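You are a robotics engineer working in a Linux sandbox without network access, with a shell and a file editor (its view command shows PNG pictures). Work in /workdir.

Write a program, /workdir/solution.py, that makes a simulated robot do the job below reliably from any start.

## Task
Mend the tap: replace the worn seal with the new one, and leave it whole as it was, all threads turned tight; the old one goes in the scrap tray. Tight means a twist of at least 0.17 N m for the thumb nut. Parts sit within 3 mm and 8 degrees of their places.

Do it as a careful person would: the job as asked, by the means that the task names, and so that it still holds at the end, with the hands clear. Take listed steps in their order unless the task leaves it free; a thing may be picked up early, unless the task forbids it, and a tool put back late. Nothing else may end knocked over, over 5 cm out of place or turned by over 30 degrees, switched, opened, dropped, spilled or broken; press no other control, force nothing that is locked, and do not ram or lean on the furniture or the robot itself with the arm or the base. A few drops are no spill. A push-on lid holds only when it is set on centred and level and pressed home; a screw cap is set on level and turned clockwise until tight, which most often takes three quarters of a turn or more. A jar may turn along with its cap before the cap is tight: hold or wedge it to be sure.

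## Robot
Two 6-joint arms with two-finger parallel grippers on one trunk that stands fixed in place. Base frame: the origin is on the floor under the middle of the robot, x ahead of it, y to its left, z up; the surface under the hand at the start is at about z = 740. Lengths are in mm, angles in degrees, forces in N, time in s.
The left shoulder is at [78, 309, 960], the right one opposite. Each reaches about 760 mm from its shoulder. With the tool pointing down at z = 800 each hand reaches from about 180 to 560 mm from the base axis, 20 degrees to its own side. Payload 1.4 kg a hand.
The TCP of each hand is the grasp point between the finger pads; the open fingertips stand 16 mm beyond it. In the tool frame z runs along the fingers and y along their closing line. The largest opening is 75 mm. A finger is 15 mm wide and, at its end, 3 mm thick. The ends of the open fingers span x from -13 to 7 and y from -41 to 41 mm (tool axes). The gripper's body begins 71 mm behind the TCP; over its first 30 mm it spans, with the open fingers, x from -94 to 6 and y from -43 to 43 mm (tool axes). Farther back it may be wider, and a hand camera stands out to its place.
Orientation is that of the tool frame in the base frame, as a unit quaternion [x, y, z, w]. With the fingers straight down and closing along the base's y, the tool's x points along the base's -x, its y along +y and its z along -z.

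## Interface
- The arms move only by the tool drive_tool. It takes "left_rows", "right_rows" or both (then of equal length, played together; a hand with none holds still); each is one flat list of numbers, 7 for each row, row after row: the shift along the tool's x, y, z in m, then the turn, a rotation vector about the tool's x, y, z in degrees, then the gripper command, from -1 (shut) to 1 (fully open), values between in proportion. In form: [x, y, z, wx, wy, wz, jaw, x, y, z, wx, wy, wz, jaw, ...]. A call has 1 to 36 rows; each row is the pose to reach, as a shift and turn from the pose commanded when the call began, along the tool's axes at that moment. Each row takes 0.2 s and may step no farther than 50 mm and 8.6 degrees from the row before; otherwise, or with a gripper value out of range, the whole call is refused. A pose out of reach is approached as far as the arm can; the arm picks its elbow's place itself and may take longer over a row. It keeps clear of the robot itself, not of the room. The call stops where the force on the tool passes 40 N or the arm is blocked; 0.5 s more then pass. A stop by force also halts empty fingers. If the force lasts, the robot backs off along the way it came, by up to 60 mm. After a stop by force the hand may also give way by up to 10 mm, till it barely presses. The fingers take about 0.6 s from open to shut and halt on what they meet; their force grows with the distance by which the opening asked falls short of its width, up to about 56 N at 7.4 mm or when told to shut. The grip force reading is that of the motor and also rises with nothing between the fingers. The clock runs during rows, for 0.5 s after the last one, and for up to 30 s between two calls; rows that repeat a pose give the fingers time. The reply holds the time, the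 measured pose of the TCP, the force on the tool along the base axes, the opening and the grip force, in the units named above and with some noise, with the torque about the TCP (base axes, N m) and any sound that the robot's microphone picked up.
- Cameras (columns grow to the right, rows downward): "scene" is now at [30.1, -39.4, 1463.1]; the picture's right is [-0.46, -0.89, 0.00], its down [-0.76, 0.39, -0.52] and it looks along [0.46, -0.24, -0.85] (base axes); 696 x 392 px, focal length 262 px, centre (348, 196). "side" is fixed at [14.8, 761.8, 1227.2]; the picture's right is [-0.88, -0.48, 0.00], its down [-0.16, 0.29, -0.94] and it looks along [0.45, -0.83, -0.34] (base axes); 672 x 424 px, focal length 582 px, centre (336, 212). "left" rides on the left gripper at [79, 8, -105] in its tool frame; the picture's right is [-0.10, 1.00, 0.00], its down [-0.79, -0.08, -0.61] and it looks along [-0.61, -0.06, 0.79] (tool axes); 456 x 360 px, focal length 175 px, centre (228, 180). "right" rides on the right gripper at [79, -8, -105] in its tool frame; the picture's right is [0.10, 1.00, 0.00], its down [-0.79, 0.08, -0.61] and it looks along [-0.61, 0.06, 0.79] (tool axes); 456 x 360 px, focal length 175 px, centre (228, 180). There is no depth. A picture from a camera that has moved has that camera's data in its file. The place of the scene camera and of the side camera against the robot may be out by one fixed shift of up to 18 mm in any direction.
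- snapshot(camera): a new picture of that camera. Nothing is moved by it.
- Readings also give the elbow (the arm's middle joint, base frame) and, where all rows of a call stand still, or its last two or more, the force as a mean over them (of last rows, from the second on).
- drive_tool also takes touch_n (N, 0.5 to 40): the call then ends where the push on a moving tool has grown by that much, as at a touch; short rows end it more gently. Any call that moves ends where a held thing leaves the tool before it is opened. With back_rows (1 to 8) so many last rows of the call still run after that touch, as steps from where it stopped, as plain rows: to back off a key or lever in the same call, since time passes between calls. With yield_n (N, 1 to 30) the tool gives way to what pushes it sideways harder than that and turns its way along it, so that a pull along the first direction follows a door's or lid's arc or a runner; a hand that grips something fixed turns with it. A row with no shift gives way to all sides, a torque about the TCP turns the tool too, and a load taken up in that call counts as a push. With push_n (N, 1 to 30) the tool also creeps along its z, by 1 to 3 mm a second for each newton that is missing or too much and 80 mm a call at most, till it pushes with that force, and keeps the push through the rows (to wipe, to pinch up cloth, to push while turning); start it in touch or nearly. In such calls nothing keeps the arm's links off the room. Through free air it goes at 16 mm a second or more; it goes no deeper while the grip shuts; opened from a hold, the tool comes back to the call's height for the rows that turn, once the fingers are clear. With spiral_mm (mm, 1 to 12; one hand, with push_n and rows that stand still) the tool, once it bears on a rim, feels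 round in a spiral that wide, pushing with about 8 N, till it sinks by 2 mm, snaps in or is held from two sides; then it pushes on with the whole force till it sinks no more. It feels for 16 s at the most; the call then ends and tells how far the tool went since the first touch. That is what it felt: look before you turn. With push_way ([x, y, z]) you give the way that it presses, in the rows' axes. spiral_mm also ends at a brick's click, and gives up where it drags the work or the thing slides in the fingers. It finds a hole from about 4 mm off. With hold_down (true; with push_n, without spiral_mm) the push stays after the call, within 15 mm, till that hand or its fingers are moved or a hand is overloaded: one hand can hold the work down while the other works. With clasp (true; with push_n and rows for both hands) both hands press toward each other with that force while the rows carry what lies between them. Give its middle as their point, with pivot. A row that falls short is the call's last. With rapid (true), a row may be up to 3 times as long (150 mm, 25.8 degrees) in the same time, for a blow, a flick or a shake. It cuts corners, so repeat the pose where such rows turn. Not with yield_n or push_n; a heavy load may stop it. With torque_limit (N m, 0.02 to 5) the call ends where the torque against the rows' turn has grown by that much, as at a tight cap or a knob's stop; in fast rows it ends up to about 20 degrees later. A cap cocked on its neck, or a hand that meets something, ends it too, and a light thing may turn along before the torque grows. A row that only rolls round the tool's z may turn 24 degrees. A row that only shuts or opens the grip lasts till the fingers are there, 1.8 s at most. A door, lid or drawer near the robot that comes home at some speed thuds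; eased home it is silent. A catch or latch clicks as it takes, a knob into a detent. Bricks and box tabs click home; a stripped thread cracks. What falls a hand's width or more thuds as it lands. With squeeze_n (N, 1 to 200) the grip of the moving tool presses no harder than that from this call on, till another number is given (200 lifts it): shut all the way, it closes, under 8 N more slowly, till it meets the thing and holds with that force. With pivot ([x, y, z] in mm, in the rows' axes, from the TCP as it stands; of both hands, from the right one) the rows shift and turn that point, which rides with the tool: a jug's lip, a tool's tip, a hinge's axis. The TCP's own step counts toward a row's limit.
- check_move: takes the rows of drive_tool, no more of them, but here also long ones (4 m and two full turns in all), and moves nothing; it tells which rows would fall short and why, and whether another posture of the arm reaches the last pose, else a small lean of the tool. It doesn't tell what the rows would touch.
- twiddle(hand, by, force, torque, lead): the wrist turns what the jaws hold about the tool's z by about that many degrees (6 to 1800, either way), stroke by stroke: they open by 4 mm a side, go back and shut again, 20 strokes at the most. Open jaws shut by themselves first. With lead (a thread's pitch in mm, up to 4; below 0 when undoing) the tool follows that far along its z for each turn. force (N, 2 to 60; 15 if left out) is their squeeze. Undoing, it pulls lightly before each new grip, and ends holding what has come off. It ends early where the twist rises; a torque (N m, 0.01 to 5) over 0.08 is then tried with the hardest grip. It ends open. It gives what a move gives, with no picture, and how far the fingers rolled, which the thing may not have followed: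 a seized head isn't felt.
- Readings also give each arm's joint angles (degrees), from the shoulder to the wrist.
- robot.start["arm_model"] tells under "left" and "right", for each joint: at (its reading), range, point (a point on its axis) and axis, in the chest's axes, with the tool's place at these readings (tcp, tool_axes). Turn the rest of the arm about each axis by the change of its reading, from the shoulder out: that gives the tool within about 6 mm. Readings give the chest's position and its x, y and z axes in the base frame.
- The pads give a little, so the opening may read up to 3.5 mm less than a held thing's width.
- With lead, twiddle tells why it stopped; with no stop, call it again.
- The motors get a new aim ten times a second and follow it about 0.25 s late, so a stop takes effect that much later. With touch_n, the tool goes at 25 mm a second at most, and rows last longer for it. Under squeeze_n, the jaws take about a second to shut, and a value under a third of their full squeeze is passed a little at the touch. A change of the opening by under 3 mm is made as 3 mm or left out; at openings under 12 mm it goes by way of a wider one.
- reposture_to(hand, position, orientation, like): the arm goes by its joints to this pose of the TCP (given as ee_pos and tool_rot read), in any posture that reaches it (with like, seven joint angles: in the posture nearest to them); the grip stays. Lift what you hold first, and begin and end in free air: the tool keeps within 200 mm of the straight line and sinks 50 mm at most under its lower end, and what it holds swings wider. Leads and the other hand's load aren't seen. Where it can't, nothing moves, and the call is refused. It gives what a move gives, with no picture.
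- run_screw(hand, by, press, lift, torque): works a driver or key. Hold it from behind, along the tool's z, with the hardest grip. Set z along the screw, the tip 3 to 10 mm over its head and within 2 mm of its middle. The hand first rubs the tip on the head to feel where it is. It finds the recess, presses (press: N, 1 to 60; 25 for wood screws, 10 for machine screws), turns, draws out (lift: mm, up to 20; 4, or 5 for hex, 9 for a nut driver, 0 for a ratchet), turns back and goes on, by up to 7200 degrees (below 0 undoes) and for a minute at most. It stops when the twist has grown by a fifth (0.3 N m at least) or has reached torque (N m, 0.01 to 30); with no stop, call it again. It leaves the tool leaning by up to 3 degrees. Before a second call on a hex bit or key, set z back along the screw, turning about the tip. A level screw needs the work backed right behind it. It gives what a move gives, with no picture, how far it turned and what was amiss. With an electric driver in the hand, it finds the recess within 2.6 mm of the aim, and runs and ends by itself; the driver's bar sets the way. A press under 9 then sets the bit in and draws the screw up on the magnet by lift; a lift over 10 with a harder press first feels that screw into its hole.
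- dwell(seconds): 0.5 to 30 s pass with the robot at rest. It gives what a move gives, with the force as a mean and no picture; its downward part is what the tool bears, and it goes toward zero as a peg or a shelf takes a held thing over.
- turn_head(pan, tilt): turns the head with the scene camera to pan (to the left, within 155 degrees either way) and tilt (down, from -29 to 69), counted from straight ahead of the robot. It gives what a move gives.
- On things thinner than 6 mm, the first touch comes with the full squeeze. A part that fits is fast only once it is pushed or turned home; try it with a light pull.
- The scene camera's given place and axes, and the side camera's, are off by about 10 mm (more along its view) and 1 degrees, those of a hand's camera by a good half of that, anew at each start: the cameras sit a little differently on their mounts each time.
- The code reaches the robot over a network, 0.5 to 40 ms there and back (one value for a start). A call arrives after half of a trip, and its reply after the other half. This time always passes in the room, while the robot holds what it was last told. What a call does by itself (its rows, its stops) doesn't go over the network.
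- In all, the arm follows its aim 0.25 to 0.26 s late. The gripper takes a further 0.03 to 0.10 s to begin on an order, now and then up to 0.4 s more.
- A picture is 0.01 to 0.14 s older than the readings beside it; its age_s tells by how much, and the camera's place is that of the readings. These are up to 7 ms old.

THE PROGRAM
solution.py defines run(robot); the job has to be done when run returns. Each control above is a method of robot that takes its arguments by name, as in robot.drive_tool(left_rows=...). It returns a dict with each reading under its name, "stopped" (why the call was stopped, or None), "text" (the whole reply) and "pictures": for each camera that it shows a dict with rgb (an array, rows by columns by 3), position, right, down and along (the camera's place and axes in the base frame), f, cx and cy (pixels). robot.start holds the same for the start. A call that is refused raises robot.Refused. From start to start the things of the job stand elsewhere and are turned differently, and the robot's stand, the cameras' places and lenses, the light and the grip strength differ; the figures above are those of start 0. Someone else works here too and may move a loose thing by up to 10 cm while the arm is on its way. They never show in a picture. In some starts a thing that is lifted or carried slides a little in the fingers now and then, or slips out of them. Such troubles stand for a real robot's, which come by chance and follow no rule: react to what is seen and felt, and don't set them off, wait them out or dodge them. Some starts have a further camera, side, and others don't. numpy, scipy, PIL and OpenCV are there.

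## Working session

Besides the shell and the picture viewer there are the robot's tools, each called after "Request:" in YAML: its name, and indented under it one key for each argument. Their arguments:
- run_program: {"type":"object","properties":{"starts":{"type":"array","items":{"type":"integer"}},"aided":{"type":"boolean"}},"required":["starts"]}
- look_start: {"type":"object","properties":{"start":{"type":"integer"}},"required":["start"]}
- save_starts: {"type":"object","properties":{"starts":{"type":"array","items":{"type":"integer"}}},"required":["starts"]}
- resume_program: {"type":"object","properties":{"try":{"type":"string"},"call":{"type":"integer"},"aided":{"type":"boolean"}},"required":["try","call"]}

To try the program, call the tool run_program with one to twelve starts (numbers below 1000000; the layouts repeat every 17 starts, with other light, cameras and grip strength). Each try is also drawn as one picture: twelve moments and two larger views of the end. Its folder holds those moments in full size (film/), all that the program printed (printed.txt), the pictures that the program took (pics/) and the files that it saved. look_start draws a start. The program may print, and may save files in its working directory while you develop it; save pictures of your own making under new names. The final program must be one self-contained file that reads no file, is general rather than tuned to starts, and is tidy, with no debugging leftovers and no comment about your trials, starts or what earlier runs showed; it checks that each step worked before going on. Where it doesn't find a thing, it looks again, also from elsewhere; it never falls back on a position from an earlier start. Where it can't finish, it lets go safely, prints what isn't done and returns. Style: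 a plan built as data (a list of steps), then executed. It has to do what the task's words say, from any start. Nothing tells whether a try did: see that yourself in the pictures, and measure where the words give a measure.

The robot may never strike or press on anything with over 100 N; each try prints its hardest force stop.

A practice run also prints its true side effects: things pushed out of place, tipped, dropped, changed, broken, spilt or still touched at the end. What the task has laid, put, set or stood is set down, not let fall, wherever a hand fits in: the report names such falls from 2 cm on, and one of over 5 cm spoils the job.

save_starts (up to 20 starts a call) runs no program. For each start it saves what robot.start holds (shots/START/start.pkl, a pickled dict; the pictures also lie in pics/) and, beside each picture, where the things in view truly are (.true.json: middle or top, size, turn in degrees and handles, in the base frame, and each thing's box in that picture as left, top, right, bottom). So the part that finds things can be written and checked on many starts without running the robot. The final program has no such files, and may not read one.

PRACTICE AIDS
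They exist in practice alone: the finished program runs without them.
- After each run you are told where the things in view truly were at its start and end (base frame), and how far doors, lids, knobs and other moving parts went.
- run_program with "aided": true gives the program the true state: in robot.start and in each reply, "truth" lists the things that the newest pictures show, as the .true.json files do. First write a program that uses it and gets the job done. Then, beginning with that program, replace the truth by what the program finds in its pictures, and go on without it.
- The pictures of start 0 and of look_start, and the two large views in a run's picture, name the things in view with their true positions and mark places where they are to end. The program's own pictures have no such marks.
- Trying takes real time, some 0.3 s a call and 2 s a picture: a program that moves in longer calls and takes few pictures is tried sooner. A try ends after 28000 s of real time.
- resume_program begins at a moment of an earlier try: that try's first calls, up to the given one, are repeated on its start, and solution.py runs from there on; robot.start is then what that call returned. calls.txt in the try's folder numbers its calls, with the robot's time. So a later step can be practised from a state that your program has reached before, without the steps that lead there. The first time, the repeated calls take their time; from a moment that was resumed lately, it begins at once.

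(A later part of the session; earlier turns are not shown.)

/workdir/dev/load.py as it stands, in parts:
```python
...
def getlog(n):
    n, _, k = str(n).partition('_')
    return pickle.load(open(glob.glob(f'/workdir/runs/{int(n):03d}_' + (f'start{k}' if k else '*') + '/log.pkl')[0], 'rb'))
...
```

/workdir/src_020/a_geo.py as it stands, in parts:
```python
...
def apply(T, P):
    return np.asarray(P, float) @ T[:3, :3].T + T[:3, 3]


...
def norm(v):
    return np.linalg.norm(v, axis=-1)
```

```bash
cd /workdir && sed -n '290,312p;385,412p;474,489p' runs/022_start43/printed.txt | cut -c1-150
```

```text
[286 541s] PLAN worn seal ('right', 'yaw', 33, 'tilt', 20, 'goal', array([  -2.36, -266.42,    4.  ]), -16, 'hand yaw', 17)
[286 541s] PLAN worn seal ('right', 'yaw', 30, 'tilt', 20, 'goal', array([  -2.36, -266.42,    4.  ]), -13, 'hand yaw', 17)
[286 541s] PLAN worn seal ('right', 'yaw', 30, 'tilt', 20, 'goal', array([  -2.36, -266.42,    4.  ]), -14, 'hand yaw', 17)
[286 541s] PLAN worn seal ('right', 'yaw', 30, 'tilt', 20, 'goal', array([  -2.36, -266.42,    4.  ]), -14, 'hand yaw', 17)
[286 541s] PLAN worn seal ('left', 'yaw', -54, 'tilt', 20, 'goal', array([ -90., -105.,    0.]), 13, 'hand yaw', -41)
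[287 548s]    move l [-32. 294.  70.] miss [ 0.3  0.1  0.1  0.  -0.2  0. ] F [-1.6  0.3 -4. ] load 0.0
[288 552s]    move l [-1.  1. 86.] miss [-1.  -3.9  1.  -0.1  0.1 -0.6] F [-10.3   4.5  -0.9] load 0.0
[289 552s] look#41 l jump [-1.7  2.1 -2. ] [(0.99, 92), (0.88, 431)] stand [-0.3 -0.1  0. ]
[289 552s]    worn seal [-0.4 -0.1 45.8] [-0. -0.  0.] moved [-0.  -0.  -0.2] score 0.9 true-est [0.4 0.1 0.2] yaw 0 tilt 0
[290 554s]    move l [-1.  1. 71.] miss [-1.1  1.7  0.8  0.1 -0.1  0.2] F [-2.7  1.2  3.2] load 0.0
[291 554s] look#42 l jump [ 0.8  1.  -0.3] [(0.99, 88), (0.87, 422)] stand [-0.3 -0.1  0. ]
[291 554s]    worn seal [-0.4 -0.1 45.8] [-0. -0.  0.] moved [-0.  0. -0.] score 0.8 true-est [0.4 0.1 0.2] yaw 0 tilt 0
[292 555s]    settle True 1 from [-0.2  2.7  0.5] to [ 1.9  0.9  1.3 -0.1 -0.6  0.2]
[293 556s]    move l [-1.  1. 65.] miss [-0.3  1.8 -1.2  0.2  0.1  0.2] F [0.8 0.5 4.3] load 0.0
[294 556s] look#43 l jump [ 0.3  0.6 -0.7] [(0.98, 88), (0.85, 388)] stand [-0.4 -0.1  0. ]
[294 556s]    worn seal [-0.5 -0.1 46. ] [-0. -0.  0.] moved [-0.  -0.   0.2] score 0.8 true-est [ 0.5  0.1 -0. ] yaw 0 tilt 0
[296 559s]    settle True 2 from [-0.9  2.8 -1.8] to [-0.8  0.6 -1.1 -0.4  0.5  0.5]
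[299 562s]    settle False 3 from [0.3 0.1 2.6] to [-0.8  0.8 -2.1 -0.3  0.5  0.2]
[301 564s]    grip 0 41.9 42.2 shift [ 0.2 -0.3  0. ]
scrap worn seal: the fingers missed the worn seal
[303 566s]    grip 53.9 53.8 0.1 shift [ 0.2 -0.1  0.3]
[304 569s]    move l [ -1.   1. 160.] miss [-0.2  0.1 -0.7  0.   0.1 -0.1] F [-0.6 -0.6 -2.8] load 0.0
[304 569s] RECOVERED the fingers missed the worn seal
[357 640s]    worn seal [  -1.9 -267.1    4. ] [ 0.  -0.  -9.5] moved [-0.6  0.1 -0. ] score 0.88 true-est [-1.1  0.1  0. ] yaw -8 tilt 0
[357 640s] ===== 6 mount new seal real 1256
[357 640s] PLAN new seal ('left', 'yaw', 3, 'tilt', 20, 'goal', array([ 0.31,  0.82, 46.  ]), -58, 'hand yaw', -54)
[358 642s]    move r [  -0. -267.   52.] miss [-0. -0.  0.  0. -0. -0.] F [ 2.6  0.2 -3.7] load 0.0
[359 646s]    move r [-224. -486.  212.] miss [ 1.2  1.1  0.1  0.1 -0.4  0.2] F [-1.3  2.1 -4.6] load 0.0
[360 650s]    move l [ 41. 227.  40.] miss [ 0.8  0.1  3.1 -0.1 -0.4  0.2] F [1.3 0.7 3.8] load 0.0
[361 650s] look#59 l jump [3.9 0.6 5.2] [(0.91, 44), (0.84, 45)] stand [0.4 0.8 0.1]
[361 650s]    new seal [ 43.6 226.3  -0. ] [ 0. -0.  0.] moved [ 1.8 -0.5 -0. ] score 0.94 true-est [-0.6 -1.3  0. ] yaw 163 tilt 0
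[362 652s]    move l [ 43. 226.  26.] miss [ 2.3  0.3  9.7  0.3 -0.8  0.2] F [0.9 1.  7.5] load 0.0
[363 652s] look#60 l jump [-0.   0.4  0.3] [(0.93, 41), (0.83, 41)] stand [0.5 0.8 0.1]
[363 652s]    new seal [ 43.6 226.3  -0.1] [ 0. -0.  0.] moved [ 0.1  0.1 -0.1] score 0.95 true-est [-0.6 -1.3  0.1] yaw 163 tilt 0
[369 659s]    settle False 6 from [ 2.2  0.6 10. ] to [ 4.9 -3.5  5.5 -0.6 -0.9 -0.3]
[370 660s]    move l [ 43. 226.  19.] miss [ 5.7 -3.4 10.6 -0.7 -0.9 -0.3] F [-1.8 -3.3 16.5] load 0.0
[371 660s] look#61 l jump [-0.5 -1.3  2.9] [(0.88, 43), (0.89, 45)] stand [0.5 0.8 0.1]
[371 660s]    new seal [ 43.8 227.1  -0.2] [ 0. -0.  0.] moved [ 0.2  0.8 -0.1] score 0.92 true-est [-0.8 -2.1  0.2] yaw 163 tilt 0
[377 668s]    settle False 6 from [ 3.5 -5.6 13.8] to [ 7.7  0.1 11.2  0.7 -0.8  0. ]
[380 671s]    settle False 3 from [ 9.2  0.2 15. ] to [ 9.9 -1.7 14.   0.3 -1.3 -0.3]
[382 673s]    grip 0 33.3 41.6 shift [  2.7   2.6 -15.6]
[383 673s] look#62 l jump [-0.4  0.5 -3.1] [(0.65, 37), (1.0, 24)] stand [0.5 0.9 0.1]
[383 673s]    new seal [ 43.9 227.9  -0.3] [ 0.1 -0.2  0. ] moved [ 0.9  0.1 -0. ] score 0.94 true-est [-0.9 -1.9  0.3] yaw 162 tilt 0
[384 676s]    move l [ 55. 229.  31.] miss [ -1.6   7.7 -19.6  -0.5   0.2   0.4] F [-8.7 -1.6  2.1] load 0
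[385 679s]    move l [ 55. 229.  31.] miss [ -0.1  13.5 -17.2   0.5  -0.    0.9] F [-11.2  -1.3   0.9] load 2
[386 681s]    move l [ 55. 229.  31.] miss [  1.3  15.  -18.1   0.4  -0.2   1.2] F [-9.3 -0.2 -0.2] load 4
[387 683s]    move l [ 55. 229.  31.] miss [  8.   16.  -13.8   0.4  -1.6   1.2] F [-3.5 -0.8 -1.1] load 7
[388 685s]    move l [ 55. 229.  31.] miss [18.7 17.5 -7.   0.6 -3.7  1.3] F [-2.8 -0.1 -2.9] load 10
mount new seal: the new seal does not come free
[389 692s]    move l [ 74. 246. 130.] miss [ -5.3   6.9 -46.   -1.    4.    0.6] F [-4.1 -1.3 -3.8] load 0
[390 695s]    move l [ 74. 246. 130.] miss [ -0.8  16.9 -44.3   0.1   2.8   1.6] F [ 1.5  0.4 -2.9] load 2
[448 774s]    move l [-1.  2. 59.] miss [-5.5  2.  -9.5  0.4  1.4  0.1] F [-0.8 -0.4 26. ] load -36.0
[449 776s]    move l [-1.  2. 59.] miss [ -7.4   2.8 -15.    0.6   2.    0.1] F [-2.8  1.  26.4] load -39.0
[451 779s]    grip 52 51.8 0.1 shift [ 6.7 -2.5 15.6]
[452 780s]    move l [-2.  2. 76.] miss [ 1.2 -0.5  1.1 -0.1 -0.2 -0. ] F [ 0.3 -0.5 -3.1] load 0.0
[453 780s] look#74 l jump [ 0.3 -0.2 -2.2] [(0.98, 91), (0.89, 428)] stand [-0.3  0.6 -0. ]
[453 780s]    new seal [-0.3  0.6 46. ] [ -0.  -0. -59.] moved [-0.   0.  -0.7] score 0.86 true-est [ 0.3 -0.6 -0. ] yaw 103 tilt 0
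[453 780s] ===== 7 mount body real 1535
[453 780s] PLAN body ('left', 'yaw', 0, 'tilt', 20, 'goal', array([-0.29,  0.59, 50.  ]), 0, 'hand yaw', -90)
[454 782s]    move l [-0.  2. 83.] miss [ 1.1 -0.5  0.  -0.1 -0.2  0. ] F [ 2.3 -1.1 -3.5] load 0.0
[455 786s]    move l [-34. 293.  63.] miss [-1.7  2.  -1.6  0.1  0.1  0.6] F [ 0.4 -0.1  2.7] load 0.0
[456 786s] look#75 l jump [4.8 0.  6.3] [(0.92, 52), (0.85, 93)] stand [-0.2  0.6 -0.1]
[456 786s]    body [-38.8 300.3   0. ] [ 0.   0.  92.3] moved [-5.   1.4 -0.1] score 0.28 true-est [71.6  0.6 -0. ] yaw 93 tilt 0
[456 786s] SEARCH body [ 51.  301.8  -0.2] 0.46 true-est [-18.2  -0.8   0.2] yaw 93 tilt 0
mount body: the body is not where it was
[457 791s]    move l [-31. 295. 160.] miss [-0.1  1.2  0.6  0.1 -0.4  0.1] F [ 0.6 -0.7 -3.5] load 0.0
[458 793s]    move l [-208.  274.  212.] miss [-1.2 -1.3  3.  -0.1 -0.2 -0.3] F [5.9 0.6 2.2] load 0.0
```

```bash
cd /workdir && grep -E "PLAN" runs/022_start43/printed.txt | cut -c1-140 | awk '!s[$4 $5 $6]++' | head; cd dev && cat show.py && python3 show.py 22_43 2 1 59 60 61 75 2>&1 | tail -3
```

```text
[235 461s] PLAN flange ('left', 'yaw', -39, 'tilt', 20, 'goal', array([ 30., 150.,   0.]), 90, 'hand yaw', 51)
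[263 502s] PLAN body ('left', 'yaw', -90, 'tilt', 20, 'goal', array([-30., 300.,   0.]), 90, 'hand yaw', 0)
[286 541s] PLAN worn seal None
[286 541s] PLAN worn seal ('right', 'yaw', 39, 'tilt', 20, 'goal', array([  -2.36, -266.42,    4.  ]), -22, 'hand yaw', 17)
[286 541s] PLAN worn seal ('left', 'yaw', -54, 'tilt', 20, 'goal', array([ -90., -105.,    0.]), 13, 'hand yaw', -41)
[357 640s] PLAN new seal ('left', 'yaw', 3, 'tilt', 20, 'goal', array([ 0.31,  0.82, 46.  ]), -58, 'hand yaw', -54)
[590 992s] PLAN left nut ('left', 'yaw', -3, 'tilt', 20, 'goal', array([-0.44, 46.22, 93.  ]), -2, 'hand yaw', 15)
[679 1196s] PLAN right nut ('right', 'yaw', 32, 'tilt', 44, 'goal', array([  0.39, -46.54,  93.  ]), 0, 'hand yaw', 75)
# show.py run cols scale crop overlay(0/1) idx...
from load import *
log = getlog(sys.argv[1]); cols = int(sys.argv[2]); scale = int(sys.argv[3]); crop = tuple(map(int, sys.argv[4].split(','))); ov = int(sys.argv[5])
if len(sys.argv) == 6: print([(i, e['n'], e['tag']) for i, e in enumerate(log)])
else: grid([draw(topic(e), overlay(e) if ov else [], scale, crop, f"{i} n{e['n']} {e['tag']}", flip=e['side'] != 'scene') for i in map(int, sys.argv[6:]) for e in [log[i]]], cols)
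    if crop: im = im[crop[1] * scale:crop[3] * scale, crop[0] * scale:crop[2] * scale]
                     ~~~~^^^
IndexError: tuple index out of range
```

View /workdir/runs/022_start43/film.png

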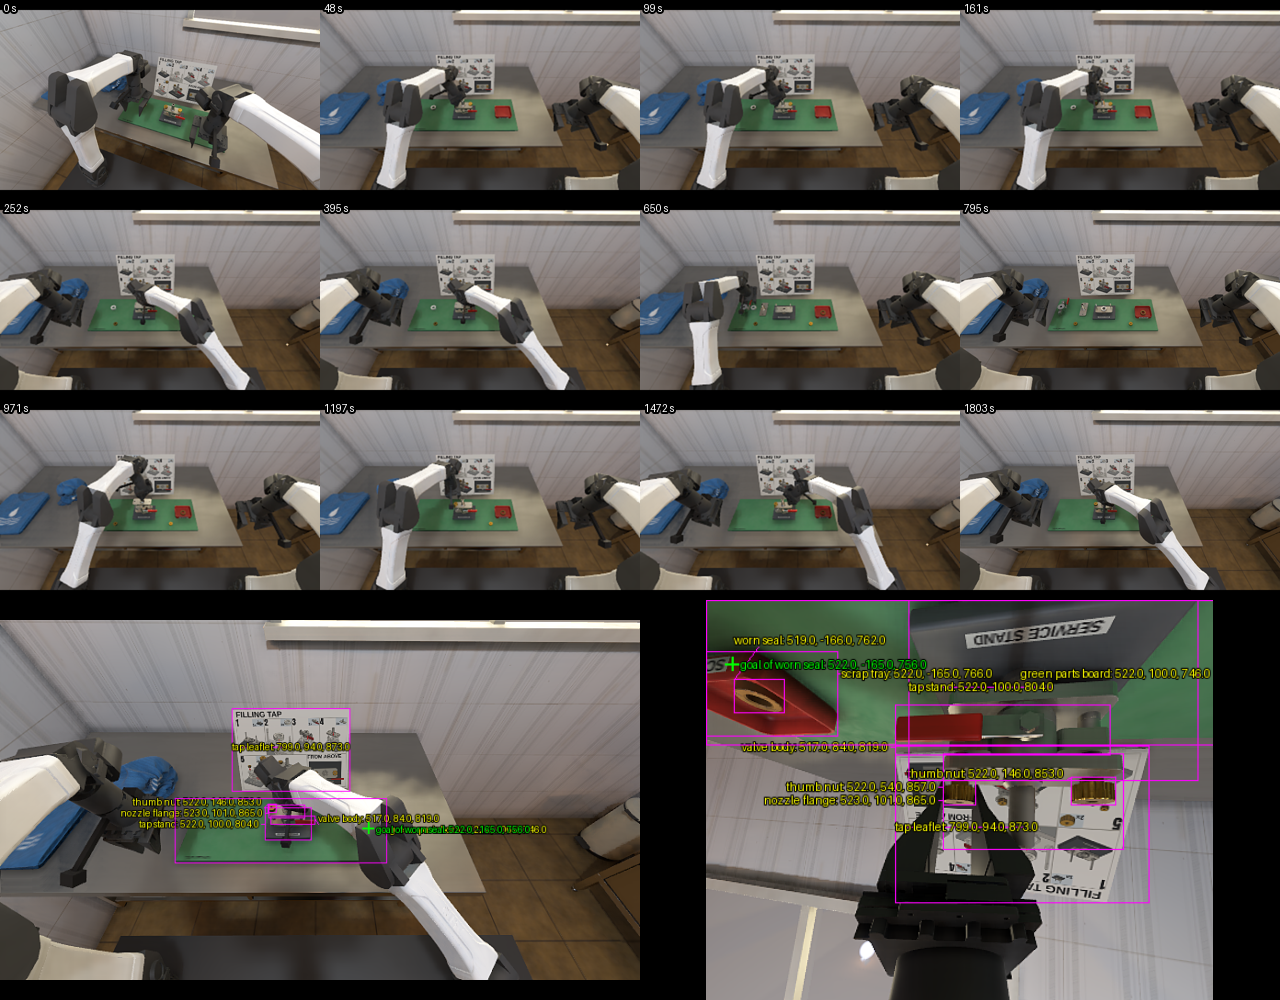

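```bash
cd /workdir/dev && python3 - <<'EOF'
from load import *
log = getlog('22_43')
for i in (40, 41, 59, 60, 61, 62, 63, 74, 75, 76):
    e = log[i]; tr = {t['name']: t for t in e['truth']}
    print(i, e['n'], e['tag'], e['side'], {k: (np.array(tr[k]['centre']) - (522, 100, 752)).round(0).tolist() for k in ('valve body', 'nozzle flange', 'new seal') if k in tr}, e['q'].round(0))
EOF
python3 show.py 22_43 3 1 0,0,456,360 1 59 60 61 62 75 40; ls ../runs/022_start43/film
```

```text
40 286 take_off body left {'valve body': [-17.0, 292.0, 17.0], 'nozzle flange': [30.0, 148.0, 29.0], 'new seal': [43.0, 225.0, 6.0]} [-13.  33. 100.  23.  86. -10.]
41 289 scrap worn seal left {'valve body': [-17.0, 292.0, 17.0], 'nozzle flange': [30.0, 148.0, 29.0], 'new seal': [43.0, 225.0, 6.0]} [ 24.  44.  74.  40.  80. -27.]
59 361 mount new seal left {'valve body': [44.0, 276.0, 17.0], 'nozzle flange': [30.0, 148.0, 29.0], 'new seal': [43.0, 225.0, 6.0]} [-3. 45. 82. 27. 91.  3.]
60 363 mount new seal left {'valve body': [44.0, 276.0, 17.0], 'nozzle flange': [30.0, 148.0, 29.0], 'new seal': [43.0, 225.0, 6.0]} [-3. 46. 82. 26. 91.  3.]
61 371 mount new seal left {'valve body': [45.0, 271.0, 20.0], 'nozzle flange': [30.0, 148.0, 29.0], 'new seal': [43.0, 225.0, 6.0]} [-3. 48. 81. 25. 90.  3.]
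62 383 mount new seal left {'valve body': [49.0, 294.0, 17.0], 'nozzle flange': [30.0, 148.0, 29.0], 'new seal': [43.0, 226.0, 6.0]} [-3. 51. 80. 23. 91.  3.]
63 395 mount new seal left {'valve body': [49.0, 296.0, 17.0], 'nozzle flange': [30.0, 148.0, 29.0], 'new seal': [57.0, 259.0, 85.0]} [-6. 48. 66. 39. 91.  2.]
74 453 mount new seal left {'valve body': [49.0, 296.0, 17.0], 'nozzle flange': [30.0, 148.0, 29.0], 'new seal': [0.0, 0.0, 52.0]} [ 24.  45.  73.  40.  81. -27.]
75 456 mount body left {'valve body': [49.0, 296.0, 17.0], 'nozzle flange': [30.0, 148.0, 29.0], 'new seal': [0.0, 0.0, 52.0]} [-14.  30. 101.  22.  86.  -9.]
76 461 overview scene {'valve body': [49.0, 296.0, 17.0], 'nozzle flange': [30.0, 148.0, 29.0], 'new seal': [0.0, 0.0, 52.0]} [-17.  -6. 109.  62.  87. -16.]
00_0s.png
01_48s.png
02_99s.png
03_161s.png
04_252s.png
05_395s.png
06_650s.png
07_795s.png
08_971s.png
09_1197s.png
10_1472s.png
11_1803s.png
```

View /workdir/pics/m.png

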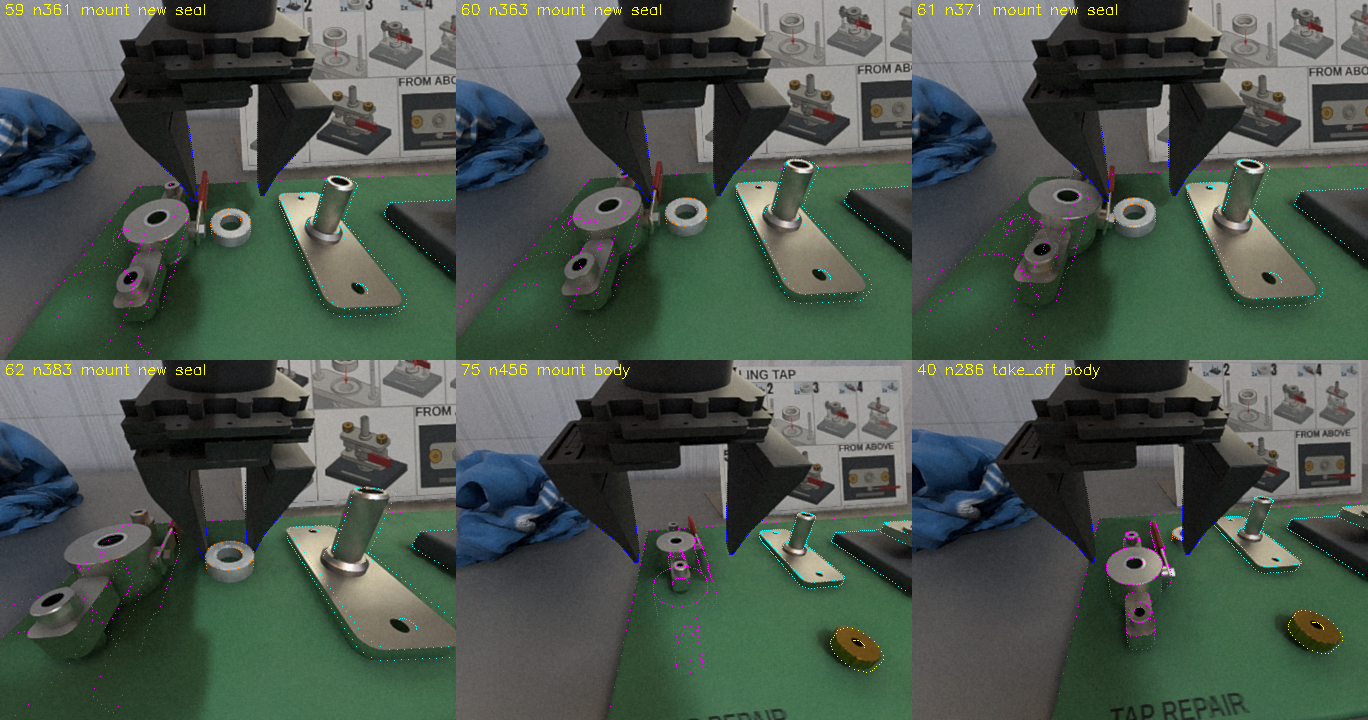

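```bash
cd /workdir/dev && cat > moved.py <<'EOF'
# moved.py NNN : parts believed to rest on the board whose true place differs by over 12 mm
from load import *
TRUE = {'left nut': 'thumb nut', 'right nut': 'thumb nut', 'flange': 'nozzle flange', 'body': 'valve body', 'stand': 'tap stand', 'tray': 'scrap tray'}
MID = {'body': (-5.5, -16, 17), 'flange': (0, 0, 29), 'stand': (0, 0, 52), 'tray': (0, 0, 14)}
for f in sorted(glob.glob(f'/workdir/runs/{sys.argv[1]}_*/log.pkl')):
    log = pickle.load(open(f, 'rb')); b = None; last = {}; told = set()
    for i, e in enumerate(log):
        tr = e['truth'] or []
        b = next((np.array(t['centre']) + (0, 0, 6) for t in tr if t['name'] == 'green parts board'), b)
        for k, T in e['parts'].items():
            c = [t for t in tr if t['name'] == TRUE.get(k, k)]
            if not c or b is None or T[2, 3] > 5 or ('nut' in k and len(c) < 2): continue
            t = min(c, key=lambda t: norm(np.array(t['centre']) - b - apply(T, MID.get(k, (0, 0, 7)))))
            d = np.array(t['centre']) - b - apply(T, MID.get(k, (0, 0, 7)))
            if norm(d) > 12 and k not in told: told.add(k); print(f.split('/')[3], k, 'look', i, 'n', e['n'], e['tag'], 'by', d.round(0), 'tilt', t['tilt'], 'last right at', last.get(k))
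            if norm(d) < 12: last[k] = (i, e['n'], e['tag']); told.discard(k)
EOF
python3 moved.py 022; python3 moved.py 020; sed -n '181,215p' ../runs/022_start44/printed.txt | cut -c1-150;  sed -n '604,628p' ../runs/022_start44/printed.txt | cut -c1-150
```

```text
022_start34 left nut look 49 n 261 mount new seal by [71. 13.  1.] tilt 0 last right at (48, 258, 'scrap worn seal')
022_start42 new seal look 7 n 16 cal by [67. -9. -1.] tilt 0 last right at (6, 14, 'survey None')
022_start43 body look 59 n 361 mount new seal by [ 62. -17.  -0.] tilt 0 last right at (58, 357, 'scrap worn seal')
022_start50 left nut look 13 n 54 unscrew left nut by [ -2. 232.  90.] tilt 0 last right at None
020_start17 right nut look 24 n 111 unscrew right nut by [-11. 226.  90.] tilt 0 last right at None
020_start17 worn seal look 67 n 291 scrap worn seal by [-12. -18.  -2.] tilt 0 last right at (66, 289, 'scrap worn seal')
020_start17 worn seal look 81 n 326 scrap worn seal by [-1. 29. -2.] tilt 0 last right at (80, 324, 'scrap worn seal')
020_start18 body look 53 n 244 mount new seal by [-43.  45.  -0.] tilt 0 last right at (52, 240, 'scrap worn seal')
020_start24 right nut look 23 n 97 unscrew right nut by [  5. 230.  90.] tilt 0 last right at None
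020_start33 right nut look 27 n 138 unscrew right nut by [164.  22.   1.] tilt 180 last right at None
[169 385s]    move r [ -1. -48. 126.] miss [  0.1  -0.3 -12.9  -0.3   0.2   0.4] F [-14.4  -5.8 -11.8] load 0.4
[170 386s]    move r [ -1. -48. 126.] miss [  0.5  -0.1 -11.7  -0.3   0.1   0.5] F [ -4.8  -0.2 -11.4] load 2.5
[171 388s]    move r [ -1. -48. 126.] miss [  0.9  -0.4 -11.2  -0.2   0.1   0.4] F [ -6.3  -2.  -16. ] load 5.0
[172 389s]    move r [ -1. -48. 111.] miss [ 0.5 -0.   1.4  0.1 -0.  -0.2] F [13.1  7.5  1.9] load 0.0
[173 392s]    back [-0.1  0.3  0.2  0.  -0.1 -0.1] 34.2 0.1 Tz 0.08 z 99.2 yaw -15
[174 395s]    stroke [ 0.4 -1.3 -0.1 -0.3 -0.3  0.1] 23.4 52.2 Tz -0.09 z 99.2 yaw 75
[175 397s]    move r [ -0. -48. 126.] miss [ 1.4  0.2  2.9  0.2 -0.2  0. ] F [-4.5 -0.7 -3.2] load 0.4
[176 397s] look#24 r jump [-0.6  0.2 -0.5] [(1.0, 94), (0.95, 248)] stand [-1.3 -0.3  0.9]
[176 397s]    right nut [  0.1 -45.8 115.9] [0.1 0.1 0.5] moved [-0.   0.1  0.2] score 0.73 true-est [0.9 0.8 0.1] yaw 87 tilt 0
[176 397s]    right nut [  0.4 -45.2 116.2] [ 0.6 -0.   0.5] moved [0.3 0.7 0.5] score 0.82 true-est [ 0.6  0.3 -0.2] yaw 87 tilt 0
   STOPPED 177 stopped in row 7 (right hand): the held thing left the tool; the commanded pose is now the measured one
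   TEXT 177 stopped in row 7 (right hand): the held thing left the tool; the commanded pose is now the measured one
unscrew right nut: the right hand was stopped: stopped in row 7 (right hand): the held thing left the tool; the commanded pose is now the measured one
[178 402s]    move r [ -39. -115.  160.] miss [ 0.1  0.  -1.7 -0.2  0.3 -0. ] F [-1.1 -0.8 -4.5] load 0.0
[179 403s]    move l [-222.  331.  220.] miss [ 3.1  2.4  0.4  0.3 -0.1  0.6] F [-3.   0.3 -0.6] load 0.0
[180 407s]    move r [-231. -429.  220.] miss [-1.6 -1.7  0.7 -0.6  0.  -0. ] F [ 0.   1.9 -4. ] load 0.0
[182 408s] overview [529.64  49.62 750.91] [ 0.27  1.38 -0.28]
[182 408s] SEARCH right nut [-46.  -98.3  -0.1] 0.69 true-est [ 0.  -0.7  2.1] yaw 83 tilt 39
[182 408s] RECOVERED the right hand was stopped: stopped in row 7 (right hand): the held thing left the tool; the commanded pose is now the measured o
[182 408s] ===== 3 take_off flange real 870
[182 408s] PLAN flange ('left', 'yaw', -29, 'tilt', 20, 'goal', array([ 60., 165.,   0.]), 0, 'hand yaw', -30)
[183 413s]    move l [ -1.  -0. 170.] miss [ 1.   0.4 -3.9  0.3 -0.  -0. ] F [-12.4   6.3  -3.2] load 0.0
[184 413s] look#26 l jump [-0.4 -0.4  0.1] [(0.99, 96), (0.91, 235)] stand [-1.2 -0.4  0.9]
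[184 413s]    flange [-1.9 -1.3 84.8] [ 0.1 -0.1  0. ] moved [-0.7 -0.9  0.8] score 0.94 true-est [ 0.9  1.3 -0.8] yaw 0 tilt 0
[185 414s]    move l [ -2.  -1. 157.] miss [-1.9  1.2 -3.9  0.4  0.7 -0. ] F [ 7.8 -4.   0.5] load 0.0
[186 414s] look#27 l jump [ 0.1 -0.2 -0.7] [(0.99, 92), (0.88, 242)] stand [-1.1 -0.4  0.9]
[186 414s]    flange [-1.8 -1.3 84.9] [ 0.  -0.1  0. ] moved [-0.  -0.   0.1] score 0.9 true-est [ 0.9  1.3 -0.9] yaw 0 tilt 0
[187 416s]    settle True 1 from [-1.9  1.  -4.7] to [-0.8  0.4 -0.6  0.2  0.2 -0.1]
[188 418s]    move l [ -2.  -1. 127.] miss [ 0.4 -0.3 -0.2  0.1 -0.  -0.1] F [11.9 -6.2  1.6] load 0.0
[189 418s] look#28 l jump [ 1.2 -0.4  0.9] [(1.0, 85), (0.9, 239)] stand [-1.  -0.4  1. ]
[189 418s]    flange [-1.9 -1.3 85. ] [ 0.1 -0.1 -0.1] moved [-0.2 -0.   0.1] score 0.91 true-est [ 0.9  1.3 -1. ] yaw 0 tilt 0
[190 419s]    settle True 1 from [ 1.  -0.4  0.7] to [-0.2  0.2 -1.   0.4  0.5  0.1]
[191 420s]    settle True 1 from [ 0.4 -0.2  2.8] to [-0.3  0.4  0.1  0.2  0.3  0.2]
[193 422s]    grip 0 17.6 52.2 shift [-0.4  0.2 -1.2]
[194 422s] look#29 l jump [ 1.3 -0.7  2. ] [(1.0, 76), (0.9, 240)] stand [-1.  -0.3  1. ]
[554 957s]    grip 34.0 33.8 0.1 shift [-0.2  0.2 -0.7]
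[555 957s] look#108 l jump [ 0.2  0.1 -0.4] [(1.0, 49), (0.88, 257)] stand [ 0.1 -1.4  1.1]
[555 957s]    left nut [-0.8 44.5 93.5] [0.  0.  1.1] moved [ 0.  -0.1  0.1] score 0.96 true-est [-1.2  2.5 -0.5] yaw -24 tilt 0
[556 959s]    move l [ -0.  45. 141.] miss [ 1.2 -0.6  0.8 -0.1 -0.1 -0. ] F [ 1.1 -0.8 -3. ] load 0.0
[556 959s] ===== 10 screw right nut real 1800
[556 959s] PLAN right nut ('right', 'yaw', 62, 'tilt', 30, 'goal', array([  0.97, -47.41,  93.  ]), 14, 'hand yaw', 76)
[557 960s]    move l [  1.  44. 152.] miss [-0.2  0.1  0.1  0.   0.   0. ] F [-1.6  0.3 -3. ] load 0.0
[558 964s]    move l [-218.  327.  221.] miss [ 1.7 -1.1  2.4  0.2 -0.8 -0.2] F [4.8 0.6 2.5] load 0.0
[559 969s]    move r [-46. -98.  44.] miss [-0.8  0.5 -2.5 -0.2  0.1  0.1] F [-8.2 -4.2  1.6] load 0.0
[560 969s] look#109 r jump [ 1.3 -5.5  0.1] [(1.0, 76), (0.97, 178)] stand [-0.  -1.4  1.1]
[560 969s]    right nut [-43.3 -98.7  -0. ] [-0.  0.  0.] moved [ 2.7 -0.4 -0. ] score 0.51 true-est [-2.7 -0.3  2. ] yaw 83 tilt 39
[560 969s] SEARCH right nut [-43.2 -98.6  -0. ] 0.51 true-est [-2.8 -0.4  2. ] yaw 83 tilt 39
screw right nut: the right nut is not where it was
[561 973s]    move r [ -46. -103.  160.] miss [ 0.7 -0.5 -0.2  0.1 -0.3  0.1] F [-1.4 -1.4 -4.5] load 0.0
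[562 974s]    move l [-218.  327.  221.] miss [-0.3 -0.9 -1.2 -0.2  0.1 -0.3] F [-1.  -2.4  2.2] load 0.0
[563 978s]    move r [-224. -433.  221.] miss [-0.6  0.1  1.4 -0.1 -0.2 -0. ] F [ 1.3  0.1 -4.1] load 0.0
[565 979s] overview [529.79  49.77 750.95] [ 0.22  1.43 -0.31]
[565 979s] SEARCH right nut [-46.1 -98.6  -0.1] 0.65 true-est [ 0.1 -0.4  2.1] yaw 83 tilt 39
[565 979s] RECOVERED the right nut is not where it was
[565 979s] PLAN right nut ('right', 'yaw', 62, 'tilt', 30, 'goal', array([  0.86, -47.37,  93.  ]), 14, 'hand yaw', 76)
[566 984s]    move r [-46. -99.  44.] miss [-1.7  0.3 -3.3 -0.3  0.6  0. ] F [ 0.1 -0.7  2.2] load 0.0
[567 984s] look#111 r jump [-0.4  0.7  0. ] [(1.0, 77), (0.97, 194)] stand [-0.1 -1.4  1.1]
[567 984s]    right nut [-48.1 -95.6   0. ] [ 0. -0.  0.] moved [-2.   3.1  0. ] score 0.46 true-est [ 2.1 -3.4  2. ] yaw 83 tilt 39
[567 984s] SEARCH right nut [-42.6 -98.1  -0. ] 0.39 true-est [-3.4 -0.9  2. ] yaw 83 tilt 39
screw right nut: the right nut is not where it was
```

```bash
cd /workdir && sed -n '19,75p' runs/022_start50/printed.txt | cut -c1-150; grep -n "=====" runs/022_start50/printed.txt | head -5
```

```text
[17 22s] ===== 1 unscrew left nut real 32
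[18 26s]    move l [-73. 159. 170.] miss [-1.   1.5  0.9  0.2  0.1  0.2] F [-0.5  0.8 -3. ] load 0.0
[19 29s]    move l [ -3.  48. 134.] miss [-0.9 -0.6 -1.7  0.2  0.5 -0.1] F [ 0.9 -0.2  3.2] load 0.0
[20 29s] look#9 l jump [-2.2 -0.8 -0.6] [(0.83, 64), (0.9, 222)] stand [-3.2  2.3 -0.3]
[20 29s]    left nut [-3.  48.4 93.1] [-0.  -0.  -0.3] moved [-0.   0.1  0.1] score 0.56 true-est [ 3.  -2.4 -0.1] yaw 0 tilt 0
[22 32s]    settle True 2 from [-3.3 -1.3  3.5] to [ 1.   0.4  0.3  0.   0.4 -0.3]
[23 34s]    move l [ -3.  48. 106.] miss [ 0.7  0.6  0.8 -0.2 -0.4 -0.1] F [0.6 1.8 3.4] load 0.0
[24 34s] look#10 l jump [ 0.9  0.2 -0.8] [(1.0, 46), (0.89, 231)] stand [-3.1  2.2 -0.2]
[24 34s]    left nut [-2.9 48.3 93. ] [-0.  -0.  -0.2] moved [-0.   0.1 -0.2] score 0.64 true-est [ 2.9 -2.3  0. ] yaw 0 tilt 0
[25 35s]    settle True 1 from [1.5 0.9 0.2] to [ 0.3  0.1  0.2 -0.2  0.  -1.4]
[26 38s]    back [-0.4 -1.2  0.9 -0.1 -0.3 -0.1] 33.5 0.3 Tz 0.06 z 93.0 yaw -75
[27 38s] look#11 l jump [2.5 4.2 0.2] [(0.94, 84), (0.8, 251)] stand [-2.9  2.3 -0.2]
[27 38s]    left nut [-2.8 48.2 93. ] [ 0.  -0.  -0.2] moved [-0.1 -0.   0.1] score 0.31 true-est [ 2.8 -2.2 -0. ] yaw 0 tilt 0
[29 40s]    settle True 2 from [1.9 3.  1.2] to [ 1.   0.8  0.8  0.  -0.3  1. ]
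[30 43s]    stroke [-1.7  1.1 -0.2 -1.   1.   0.5] 23.0 54.2 Tz -0.11 z 93.0 yaw 15
[31 46s]    back [ 1.5 -1.1  1.5 -0.3 -0.4 -0.1] 34.2 0.1 Tz 0.08 z 93.2 yaw -75
[32 49s]    stroke [ 0.1  1.5  0.1 -0.8  0.4  0.7] 23.0 53.7 Tz -0.11 z 93.2 yaw 15
[33 52s]    back [-2.3  2.2  0.3  0.4  0.5  0.3] 34.2 0.0 Tz 0.08 z 93.5 yaw -75
[36 55s]    settle False 3 from [-2.3  2.2  0.3] to [ 1.6 -1.4  0.5 -0.5 -0.3 -0.4]
[37 58s]    stroke [-0.1  1.7  0.1 -0.5  0.5  0.8] 23.0 54.0 Tz -0.11 z 93.5 yaw 15
[38 61s]    back [-3.7  3.5 -0.5  1.1  0.9  0.1] 34.2 0.1 Tz 0.09 z 93.7 yaw -75
[41 64s]    settle False 3 from [-3.7  3.5 -0.5] to [-2.4  2.4 -0.1  0.8  0.7  0.1]
[42 67s]    stroke [-3.8  0.4 -0.9 -1.3  1.2 -0.1] 23.4 53.4 Tz -0.13 z 93.7 yaw 15
[43 70s]    back [ 20.7 -15.6   7.6  -5.   -4.    0.1] 34.2 0.0 Tz 0.2 z 94.0 yaw -75
[46 74s]    settle False 3 from [ 20.7 -15.6   7.6] to [ 21.2 -13.    7.8  -3.8  -4.7  -2.3]
[47 76s]    stroke [16.7  0.3  4.   1.  -4.1  0.5] 0.0 40.4 Tz -0.07 z 94.0 yaw 15
unscrew left nut: the left nut is not where it was
[48 78s]    move l [ 14.  49. 160.] miss [-4.1  5.4 -8.8  2.6  1.2  0.1] F [-0.9  0.9 -3.8] load 0.0
[49 82s]    move l [-125.  284.  212.] miss [-0.4  0.8 -1.1  0.4  0.5 -1. ] F [ 0.2 -1.4 -4.3] load 0.0
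[50 83s]    move r [-131. -476.  212.] miss [ 1.3 -2.4  1.9 -0.1 -0.4 -0.4] F [-1.6  1.5  0.1] load 0.0
[52 84s] overview [403.89  93.15 763.28] [-0.23  2.09  0.87]
[52 84s] SEARCH left nut False 0.0 
[53 87s]    move l [-60. 110. 170.] miss [-1.   1.6 -0.7  0.1 -0.1  0.4] F [-6.4  3.  -2.1] load 0.0
[54 87s] look#13 l jump [ 3.6 -1.6  1.5] [(0.98, 113), (0.88, 271)] stand [-0.3 -0.7  0. ]
[54 87s] SEARCH left nut False 0.0 
[54 87s]    left nut [-0.3 45.2 94. ] [ 0. -0.  0.] moved [-0.  -0.1  1. ] score 0.67 true-est [0.3 0.8 0. ] yaw 75 tilt 0
[54 87s]    left nut [   2.3 -278.     4.1] [0.  0.  2.6] moved [  2.6 -12.9   0.1] score 0.32 true-est [ -2.3 232.   88.9] yaw 1 tilt 0
[55 90s]    move l [-70. 190. 170.] miss [-0.2 -0.3 -0.7  0.6  0.2  0.2] F [ 6.3 -1.1  2.7] load 0.0
[56 90s] look#14 l jump [-1.1 -5.4  0.7] [(0.98, 109), (0.89, 307)] stand [-0.3 -2.2 -0. ]
[56 90s] SEARCH left nut False 0.0 
[56 90s]    left nut [-0.3 43.8 94.9] [ 0.  0. -0.] moved [ 0.  -0.   1.9] score 0.69 true-est [ 0.3  2.2 -0.9] yaw 75 tilt 0
[56 90s]    left nut [  -0.3 -265.2    4. ] [ 0.  -0.   2.6] moved [ 0. -0.  0.] score 0.0 true-est [  0.3 219.2  89. ] yaw 1 tilt 0
[57 92s]    move l [-70. 270. 170.] miss [ 1.5 -0.2  1.7  0.1 -0.5 -0.5] F [-5.7 -3.3 -1.9] load 0.0
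[58 92s] look#15 l jump [-0.9 -0.4  0.2] [(0.99, 100), (0.92, 309)] stand [-0.3 -2.6 -0. ]
[58 92s] SEARCH left nut False 0.0 
[58 92s]    left nut [-0.2 43.3 95. ] [ 0. -0. -0.] moved [ 0. -0.  2.] score 0.82 true-est [ 0.2  2.7 -1. ] yaw 75 tilt 0
[58 92s] RECOVERED the left nut is not where it was
[59 97s]    move l [ -0.  43. 136.] miss [-0.6  2.3 -3.8  0.2  0.2  0.2] F [0.9 0.3 2.1] load 0.0
[60 97s] look#16 l jump [ 2.6  1.3 -2.3] [(0.96, 54), (0.93, 221)] stand [-0.2 -2.6  0.1]
[60 97s]    left nut [-0.3 43.5 94.6] [-0.  -0.   0.1] moved [-0.   0.1 -0.4] score 0.92 true-est [ 0.3  2.5 -0.6] yaw 75 tilt 0
[61 98s]    settle True 1 from [2.  3.6 0.3] to [ 0.5 -0.2  0.2  0.5  0.5  0.2]
[62 100s]    move l [ -0.  43. 107.] miss [-0.5 -1.8  1.  -0.2  0.2  0. ] F [-0.2  0.7  2.5] load 0.0
[63 100s] look#17 l jump [ 0.   0.6 -0.5] [(0.98, 46), (0.9, 239)] stand [-0.2 -2.6  0.1]
[63 100s]    left nut [-0.3 43.4 94.5] [-0.  -0.   0.1] moved [-0.   0.  -0.1] score 0.96 true-est [ 0.3  2.6 -0.5] yaw 75 tilt 0
[64 102s]    back [ 0.8 -1.7  2.4 -0.4 -0.2 -0.1] 34.6 0.0 Tz 0.08 z 94.5 yaw -75
[65 102s] look#18 l jump [-0.3  0.8 -0.4] [(0.94, 82), (0.9, 249)] stand [-0.6 -2.2  0. ]
[65 102s]    left nut [-0.8 43.8 94.8] [ 0. -0.  0.] moved [-0.1 -0.1  0.3] score 0.88 true-est [ 0.8  2.2 -0.8] yaw 75 tilt 0
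1:[0 0s] ===== 0 survey None real 0
19:[17 22s] ===== 1 unscrew left nut real 32
155:[140 264s] ===== 2 unscrew right nut real 580
242:[222 451s] ===== 3 take_off flange real 991
274:[245 483s] ===== 4 take_off body real 1039
```

```bash
cd /workdir && awk '/===== 10/{f=1} f' runs/022_start43/printed.txt | grep -A2 DIP | grep "right nut \[" | cut -c1-150 | head -24;  awk '/===== 10/{f=1} f' runs/022_start43/printed.txt | sed -n '16,48p' | cut -c1-150
```

```text
[714 1245s]    right nut [ -0.9 -46.8 101.7] [-1.3 -0.4  2.8] moved [-0.1  0.   0. ] score 0.7 true-est [ 1.   0.6 -1.7] yaw 84 tilt 3
[720 1250s]    right nut [ -2.3 -46.5 105.2] [-0.5  0.4  1.1] moved [ 0. -0. -0.] score 0.91 true-est [ 1.2  1.4 -1.2] yaw 83 tilt 1
[729 1259s]    right nut [ -0.4 -45.8 104.7] [-0.1  1.  -0.9] moved [ 0.  -0.  -0.1] score 0.85 true-est [ 1.3  0.7 -1.7] yaw 81 tilt 2
[738 1268s]    right nut [  0.5 -44.5 105.9] [ 0.2 -1.1  2.8] moved [0.2 0.  0.1] score 0.88 true-est [ 0.6  1.5 -0.9] yaw 85 tilt 1
[745 1274s]    right nut [ -1.1 -46.1 104.2] [0.2 0.3 0.7] moved [-0.  0. -0.] score 0.97 true-est [ 1.   1.2 -1.2] yaw 83 tilt 1
[754 1282s]    right nut [  0.7 -45.3 105.1] [ 0.9 -0.4 -0.3] moved [-0.1  0.   0. ] score 0.91 true-est [ 1.3  0.4 -1.1] yaw 83 tilt 1
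[777 1304s]    right nut [ -0.2 -43.2 105.7] [ 2.  -0.2 -1.1] moved [0. 0. 0.] score 0.88 true-est [ 1.2  0.5 -0.7] yaw 83 tilt 1
[788 1314s]    right nut [ -0.7 -46.2 101.9] [ 1.2  0.  -1.4] moved [ 0. -0. -0.] score 0.85 true-est [ 0.7  0.3 -0.9] yaw 83 tilt 1
[796 1322s]    right nut [  1.1 -44.7 105.3] [ 1.7 -0.4 -1.6] moved [ 0.1 -0.  -0. ] score 0.88 true-est [ 1.  -0.1 -1.3] yaw 82 tilt 2
[805 1331s]    right nut [ -1.8 -44.9 104.5] [ 2.2 -0.4 -1.4] moved [-0.  0.  0.] score 0.88 true-est [ 0.9  0.2 -1.5] yaw 83 tilt 2
[842 1377s]    right nut [ -1.3 -44.6 103.9] [-0.1 -0.5  2. ] moved [-0.1  0.  -0. ] score 0.88 true-est [ 1.3 -0.4 -0.9] yaw 86 tilt 1
[853 1388s]    right nut [ -0.9 -43.8 104.9] [ 0.6 -0.1  1. ] moved [0. 0. 0.] score 0.79 true-est [ 0.9 -0.1 -1.9] yaw 85 tilt 1
[861 1395s]    right nut [ -0.5 -44.8 104.7] [0.1 0.4 0.4] moved [-0.1  0.  -0. ] score 0.88 true-est [ 1.4 -0.2 -1.7] yaw 85 tilt 1
[872 1406s]    right nut [  0.1 -42.8 106.1] [ 2.3 -1.2  2.3] moved [-0.1  0.  -0.1] score 0.86 true-est [ 1.   0.1 -2.1] yaw 87 tilt 1
[882 1415s]    right nut [ -1.8 -44.6 104.5] [-1.5 -1.  -1.6] moved [-0.   0.   0.1] score 0.83 true-est [ 2.   0.3 -1.5] yaw 83 tilt 4
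[892 1424s]    right nut [  1.  -44.6 105.9] [ 0.9 -0.1  2. ] moved [ 0.1 -0.   0. ] score 0.77 true-est [ 1.  -0.2 -1.8] yaw 87 tilt 1
[908 1440s]    right nut [ -1.  -42.2 106.1] [ 1.5 -0.3  3.9] moved [ 0.1 -0.   0. ] score 0.88 true-est [ 1.1  0.4 -2.1] yaw 89 tilt 0
[914 1446s]    right nut [ -0.6 -44.4 105. ] [-0.2  0.1  3.6] moved [ 0.1 -0.   0.1] score 0.74 true-est [ 0.6  0.4 -2. ] yaw 89 tilt 0
[933 1465s]    right nut [  2.8 -41.7 106.3] [ 1.  -0.8  3.6] moved [-0.1 -0.  -0. ] score 0.83 true-est [ 1.3  0.8 -2.3] yaw 89 tilt 1
[941 1472s]    right nut [ -1.9 -42.7 106. ] [1.1 0.4 3.1] moved [-0. -0.  0.] score 0.86 true-est [ 0.8 -0.2 -2. ] yaw 88 tilt 1
[984 1527s]    right nut [  1.1 -42.1 106. ] [ 0.3 -0.3 -0.1] moved [-0.   0.   0.1] score 0.55 true-est [ 1.9 -0.8 -2. ] yaw 85 tilt 0
[997 1540s]    right nut [ -1.  -42.  105.9] [ 1.4 -0.2 -0.6] moved [0.  0.  0.1] score 0.82 true-est [ 2.  -0.8 -1.9] yaw 85 tilt 0
[1002 1545s]    right nut [ -1.  -44.2 104.6] [ 0.9 -0.3 -0.9] moved [-0.  0. -0.] score 0.77 true-est [ 2.  -0.6 -1.6] yaw 84 tilt 0
[1025 1569s]    right nut [ -0.4 -41.9 106. ] [ 1.5 -0.3 -0.9] moved [-0.  0.  0.] score 0.77 true-est [ 2.4 -0.9 -2. ] yaw 84 tilt 0
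[694 1221s]    grip 0 23.7 41.8 shift [0. 0. 0.]
[695 1221s] look#131 r jump [-0.1 -0.1 -0.1] [(0.92, 96), (0.51, 242)] stand [-0.2 -0.2  0. ]
[695 1221s]    right nut [ -92.6 -178.7    0.3] [  0.9  -0.8 -43.2] moved [0.1 0.1 0. ] score 0.66 true-est [ 3.7  2.8 -0.3] yaw 37 tilt 0
[695 1221s]    right nut [ -92.5 -178.7    0.3] [  1.2  -1.  -43.2] moved [0.2 0.2 0. ] score 0.7 true-est [ 3.7  2.8 -0.3] yaw 37 tilt 0
[695 1221s]    right nut [ -92.4 -178.7    0.3] [  1.3  -1.1 -43.2] moved [0.2 0.2 0. ] score 0.7 true-est [ 3.6  2.8 -0.2] yaw 37 tilt 0
[696 1224s]    move r [ -94. -179.   32.] miss [ 0.5  0.3  0.1  0.  -0.1  0. ] F [-0.6 -0.8 -4.9] load 0.4
[697 1226s]    move r [ -94. -179.   36.] miss [ 0.  -0.  -0.5  0.  -0.1  0. ] F [-1.6 -0.2 -4.1] load 0.4
[698 1226s] look#132 r jump [ 0.9 -0.3  0.9] [(0.89, 112), (0.68, 267)] stand [-0.3 -0.2  0. ]
[698 1226s]    right nut [ -91.7 -179.    24.6] [  0.9  -0.9 -43.2] moved [-0.  0.  0.] score 0.61 true-est [ 2.8  3.1 -0.6] yaw 37 tilt 0
[698 1226s]    right nut [ -91.7 -179.1   25.5] [  2.6  -2.2 -43.2] moved [-0.  -0.   0.9] score 0.7 true-est [ 3.1  3.3 -1.5] yaw 37 tilt 0
[698 1226s]    right nut [ -89.9 -178.    22.6] [  6.5  -5.1 -43.2] moved [ 1.8  1.  -2. ] score 0.64 true-est [1.8 2.6 1.5] yaw 37 tilt 0
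[699 1228s]    move r [ -93. -180.   87.] miss [ 0.7 -0.1  2.3  0.1 -0.3  0. ] F [ 0.1  0.2 -5.2] load 0.4
[700 1232s]    move r [ -0. -47. 129.] miss [ 1.2 -0.8 -0.2 -0.2 -0.  -0.3] F [-8.5 -5.3 -1.2] load 0.4
[701 1232s] look#133 r jump [-2.2 -2.1 -3.5] [(1.0, 95), (0.95, 271)] stand [-0.4 -0.1  0. ]
[701 1232s]    right nut [ -1.5 -49.2 114.2] [-0.6  0.5 -0.4] moved [-0.  -0.  -0.1] score 0.61 true-est [ 0.4  1.1 -1.2] yaw 80 tilt 4
[701 1232s]    right nut [ -1.7 -49.5 114. ] [-1.5  0.8 -0.4] moved [-0.2 -0.3 -0.3] score 0.67 true-est [ 0.6  1.3 -1. ] yaw 80 tilt 4
[701 1232s]    right nut [ -1.4 -49.  110.9] [-0.9  0.6 -0.4] moved [ 0.1  0.1 -3.4] score 0.68 true-est [0.3 0.9 2.1] yaw 80 tilt 4
[706 1238s]    settle True 5 from [-1.9 -3.7  6.1] to [-0.1 -0.4 -0.3 -1.3  0.2  1.6]
[707 1238s] look#134 r jump [-0.5 -0.2 -1.9] [(1.0, 99), (0.82, 316)] stand [-0.4 -0.1  0. ]
[707 1238s]    right nut [ -0.5 -46.3 105.8] [-1.1  0.   1.7] moved [-0.1  0.   0. ] score 0.67 true-est [ 1.5  1.2 -1.8] yaw 82 tilt 3
[707 1238s]    right nut [ -0.5 -46.6 105.9] [-2.2  0.3  1.7] moved [-0.1 -0.2  0.1] score 0.7 true-est [ 1.5  1.3 -1.9] yaw 82 tilt 3
[707 1238s]    right nut [ -0.7 -47.2 106. ] [-2.9  0.5  1.7] moved [-0.2 -0.9  0.3] score 0.73 true-est [ 1.6  1.8 -2. ] yaw 82 tilt 3
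[712 1244s]    settle True 5 from [-0.7 -0.6 -2.1] to [-0.2 -0.2 -0.7 -1.3 -0.5  2.8]
[713 1245s]    DIP 9.2 [-0.7 -0.4 -4.8 -0.3  0.4 -0. ] F [-1.2 -0.5  2.7]
[714 1245s] look#135 r jump [-0.1 -0.4 -0.7] [(1.0, 101), (0.84, 283)] stand [-0.5 -0.1  0.1]
[714 1245s]    right nut [ -0.9 -46.8 101.7] [-1.3 -0.4  2.8] moved [-0.1  0.   0. ] score 0.7 true-est [ 1.   0.6 -1.7] yaw 84 tilt 3
[714 1245s]    right nut [ -1.  -47.1 101.9] [-0.9 -0.5  2.8] moved [-0.2 -0.3  0.2] score 0.64 true-est [ 1.1  1.  -1.9] yaw 84 tilt 3
[714 1245s]    right nut [ -1.4 -48.8 102.2] [-1.3 -0.5  2.8] moved [-0.5 -2.   0.5] score 0.68 true-est [ 1.5  2.6 -2.2] yaw 84 tilt 3
[715 1247s]    move r [  0. -47. 119.] miss [-0.2 -0.3 -5.1 -0.3  0.5 -0. ] F [12.2  7.1 -2.5] load 0.4
[716 1247s] look#136 r jump [-0.5 -0.7 -1.5] [(1.0, 101), (0.88, 284)] stand [-0.5 -0.   0. ]
[716 1247s]    right nut [ -0.9 -47.3 100.8] [-1.4 -0.4  2.8] moved [-0.  -0.  -0.2] score 0.88 true-est [ 1.   1.2 -1.8] yaw 85 tilt 0
[717 1248s]    settle True 1 from [-0.8 -2.  -7.1] to [ 0.   0.1  1.  -0.6  0.3  1.1]
[718 1248s] look#137 r jump [-0.5 -0.1  0.5] [(1.0, 99), (0.85, 319)] stand [-0.5  0.   0. ]
```

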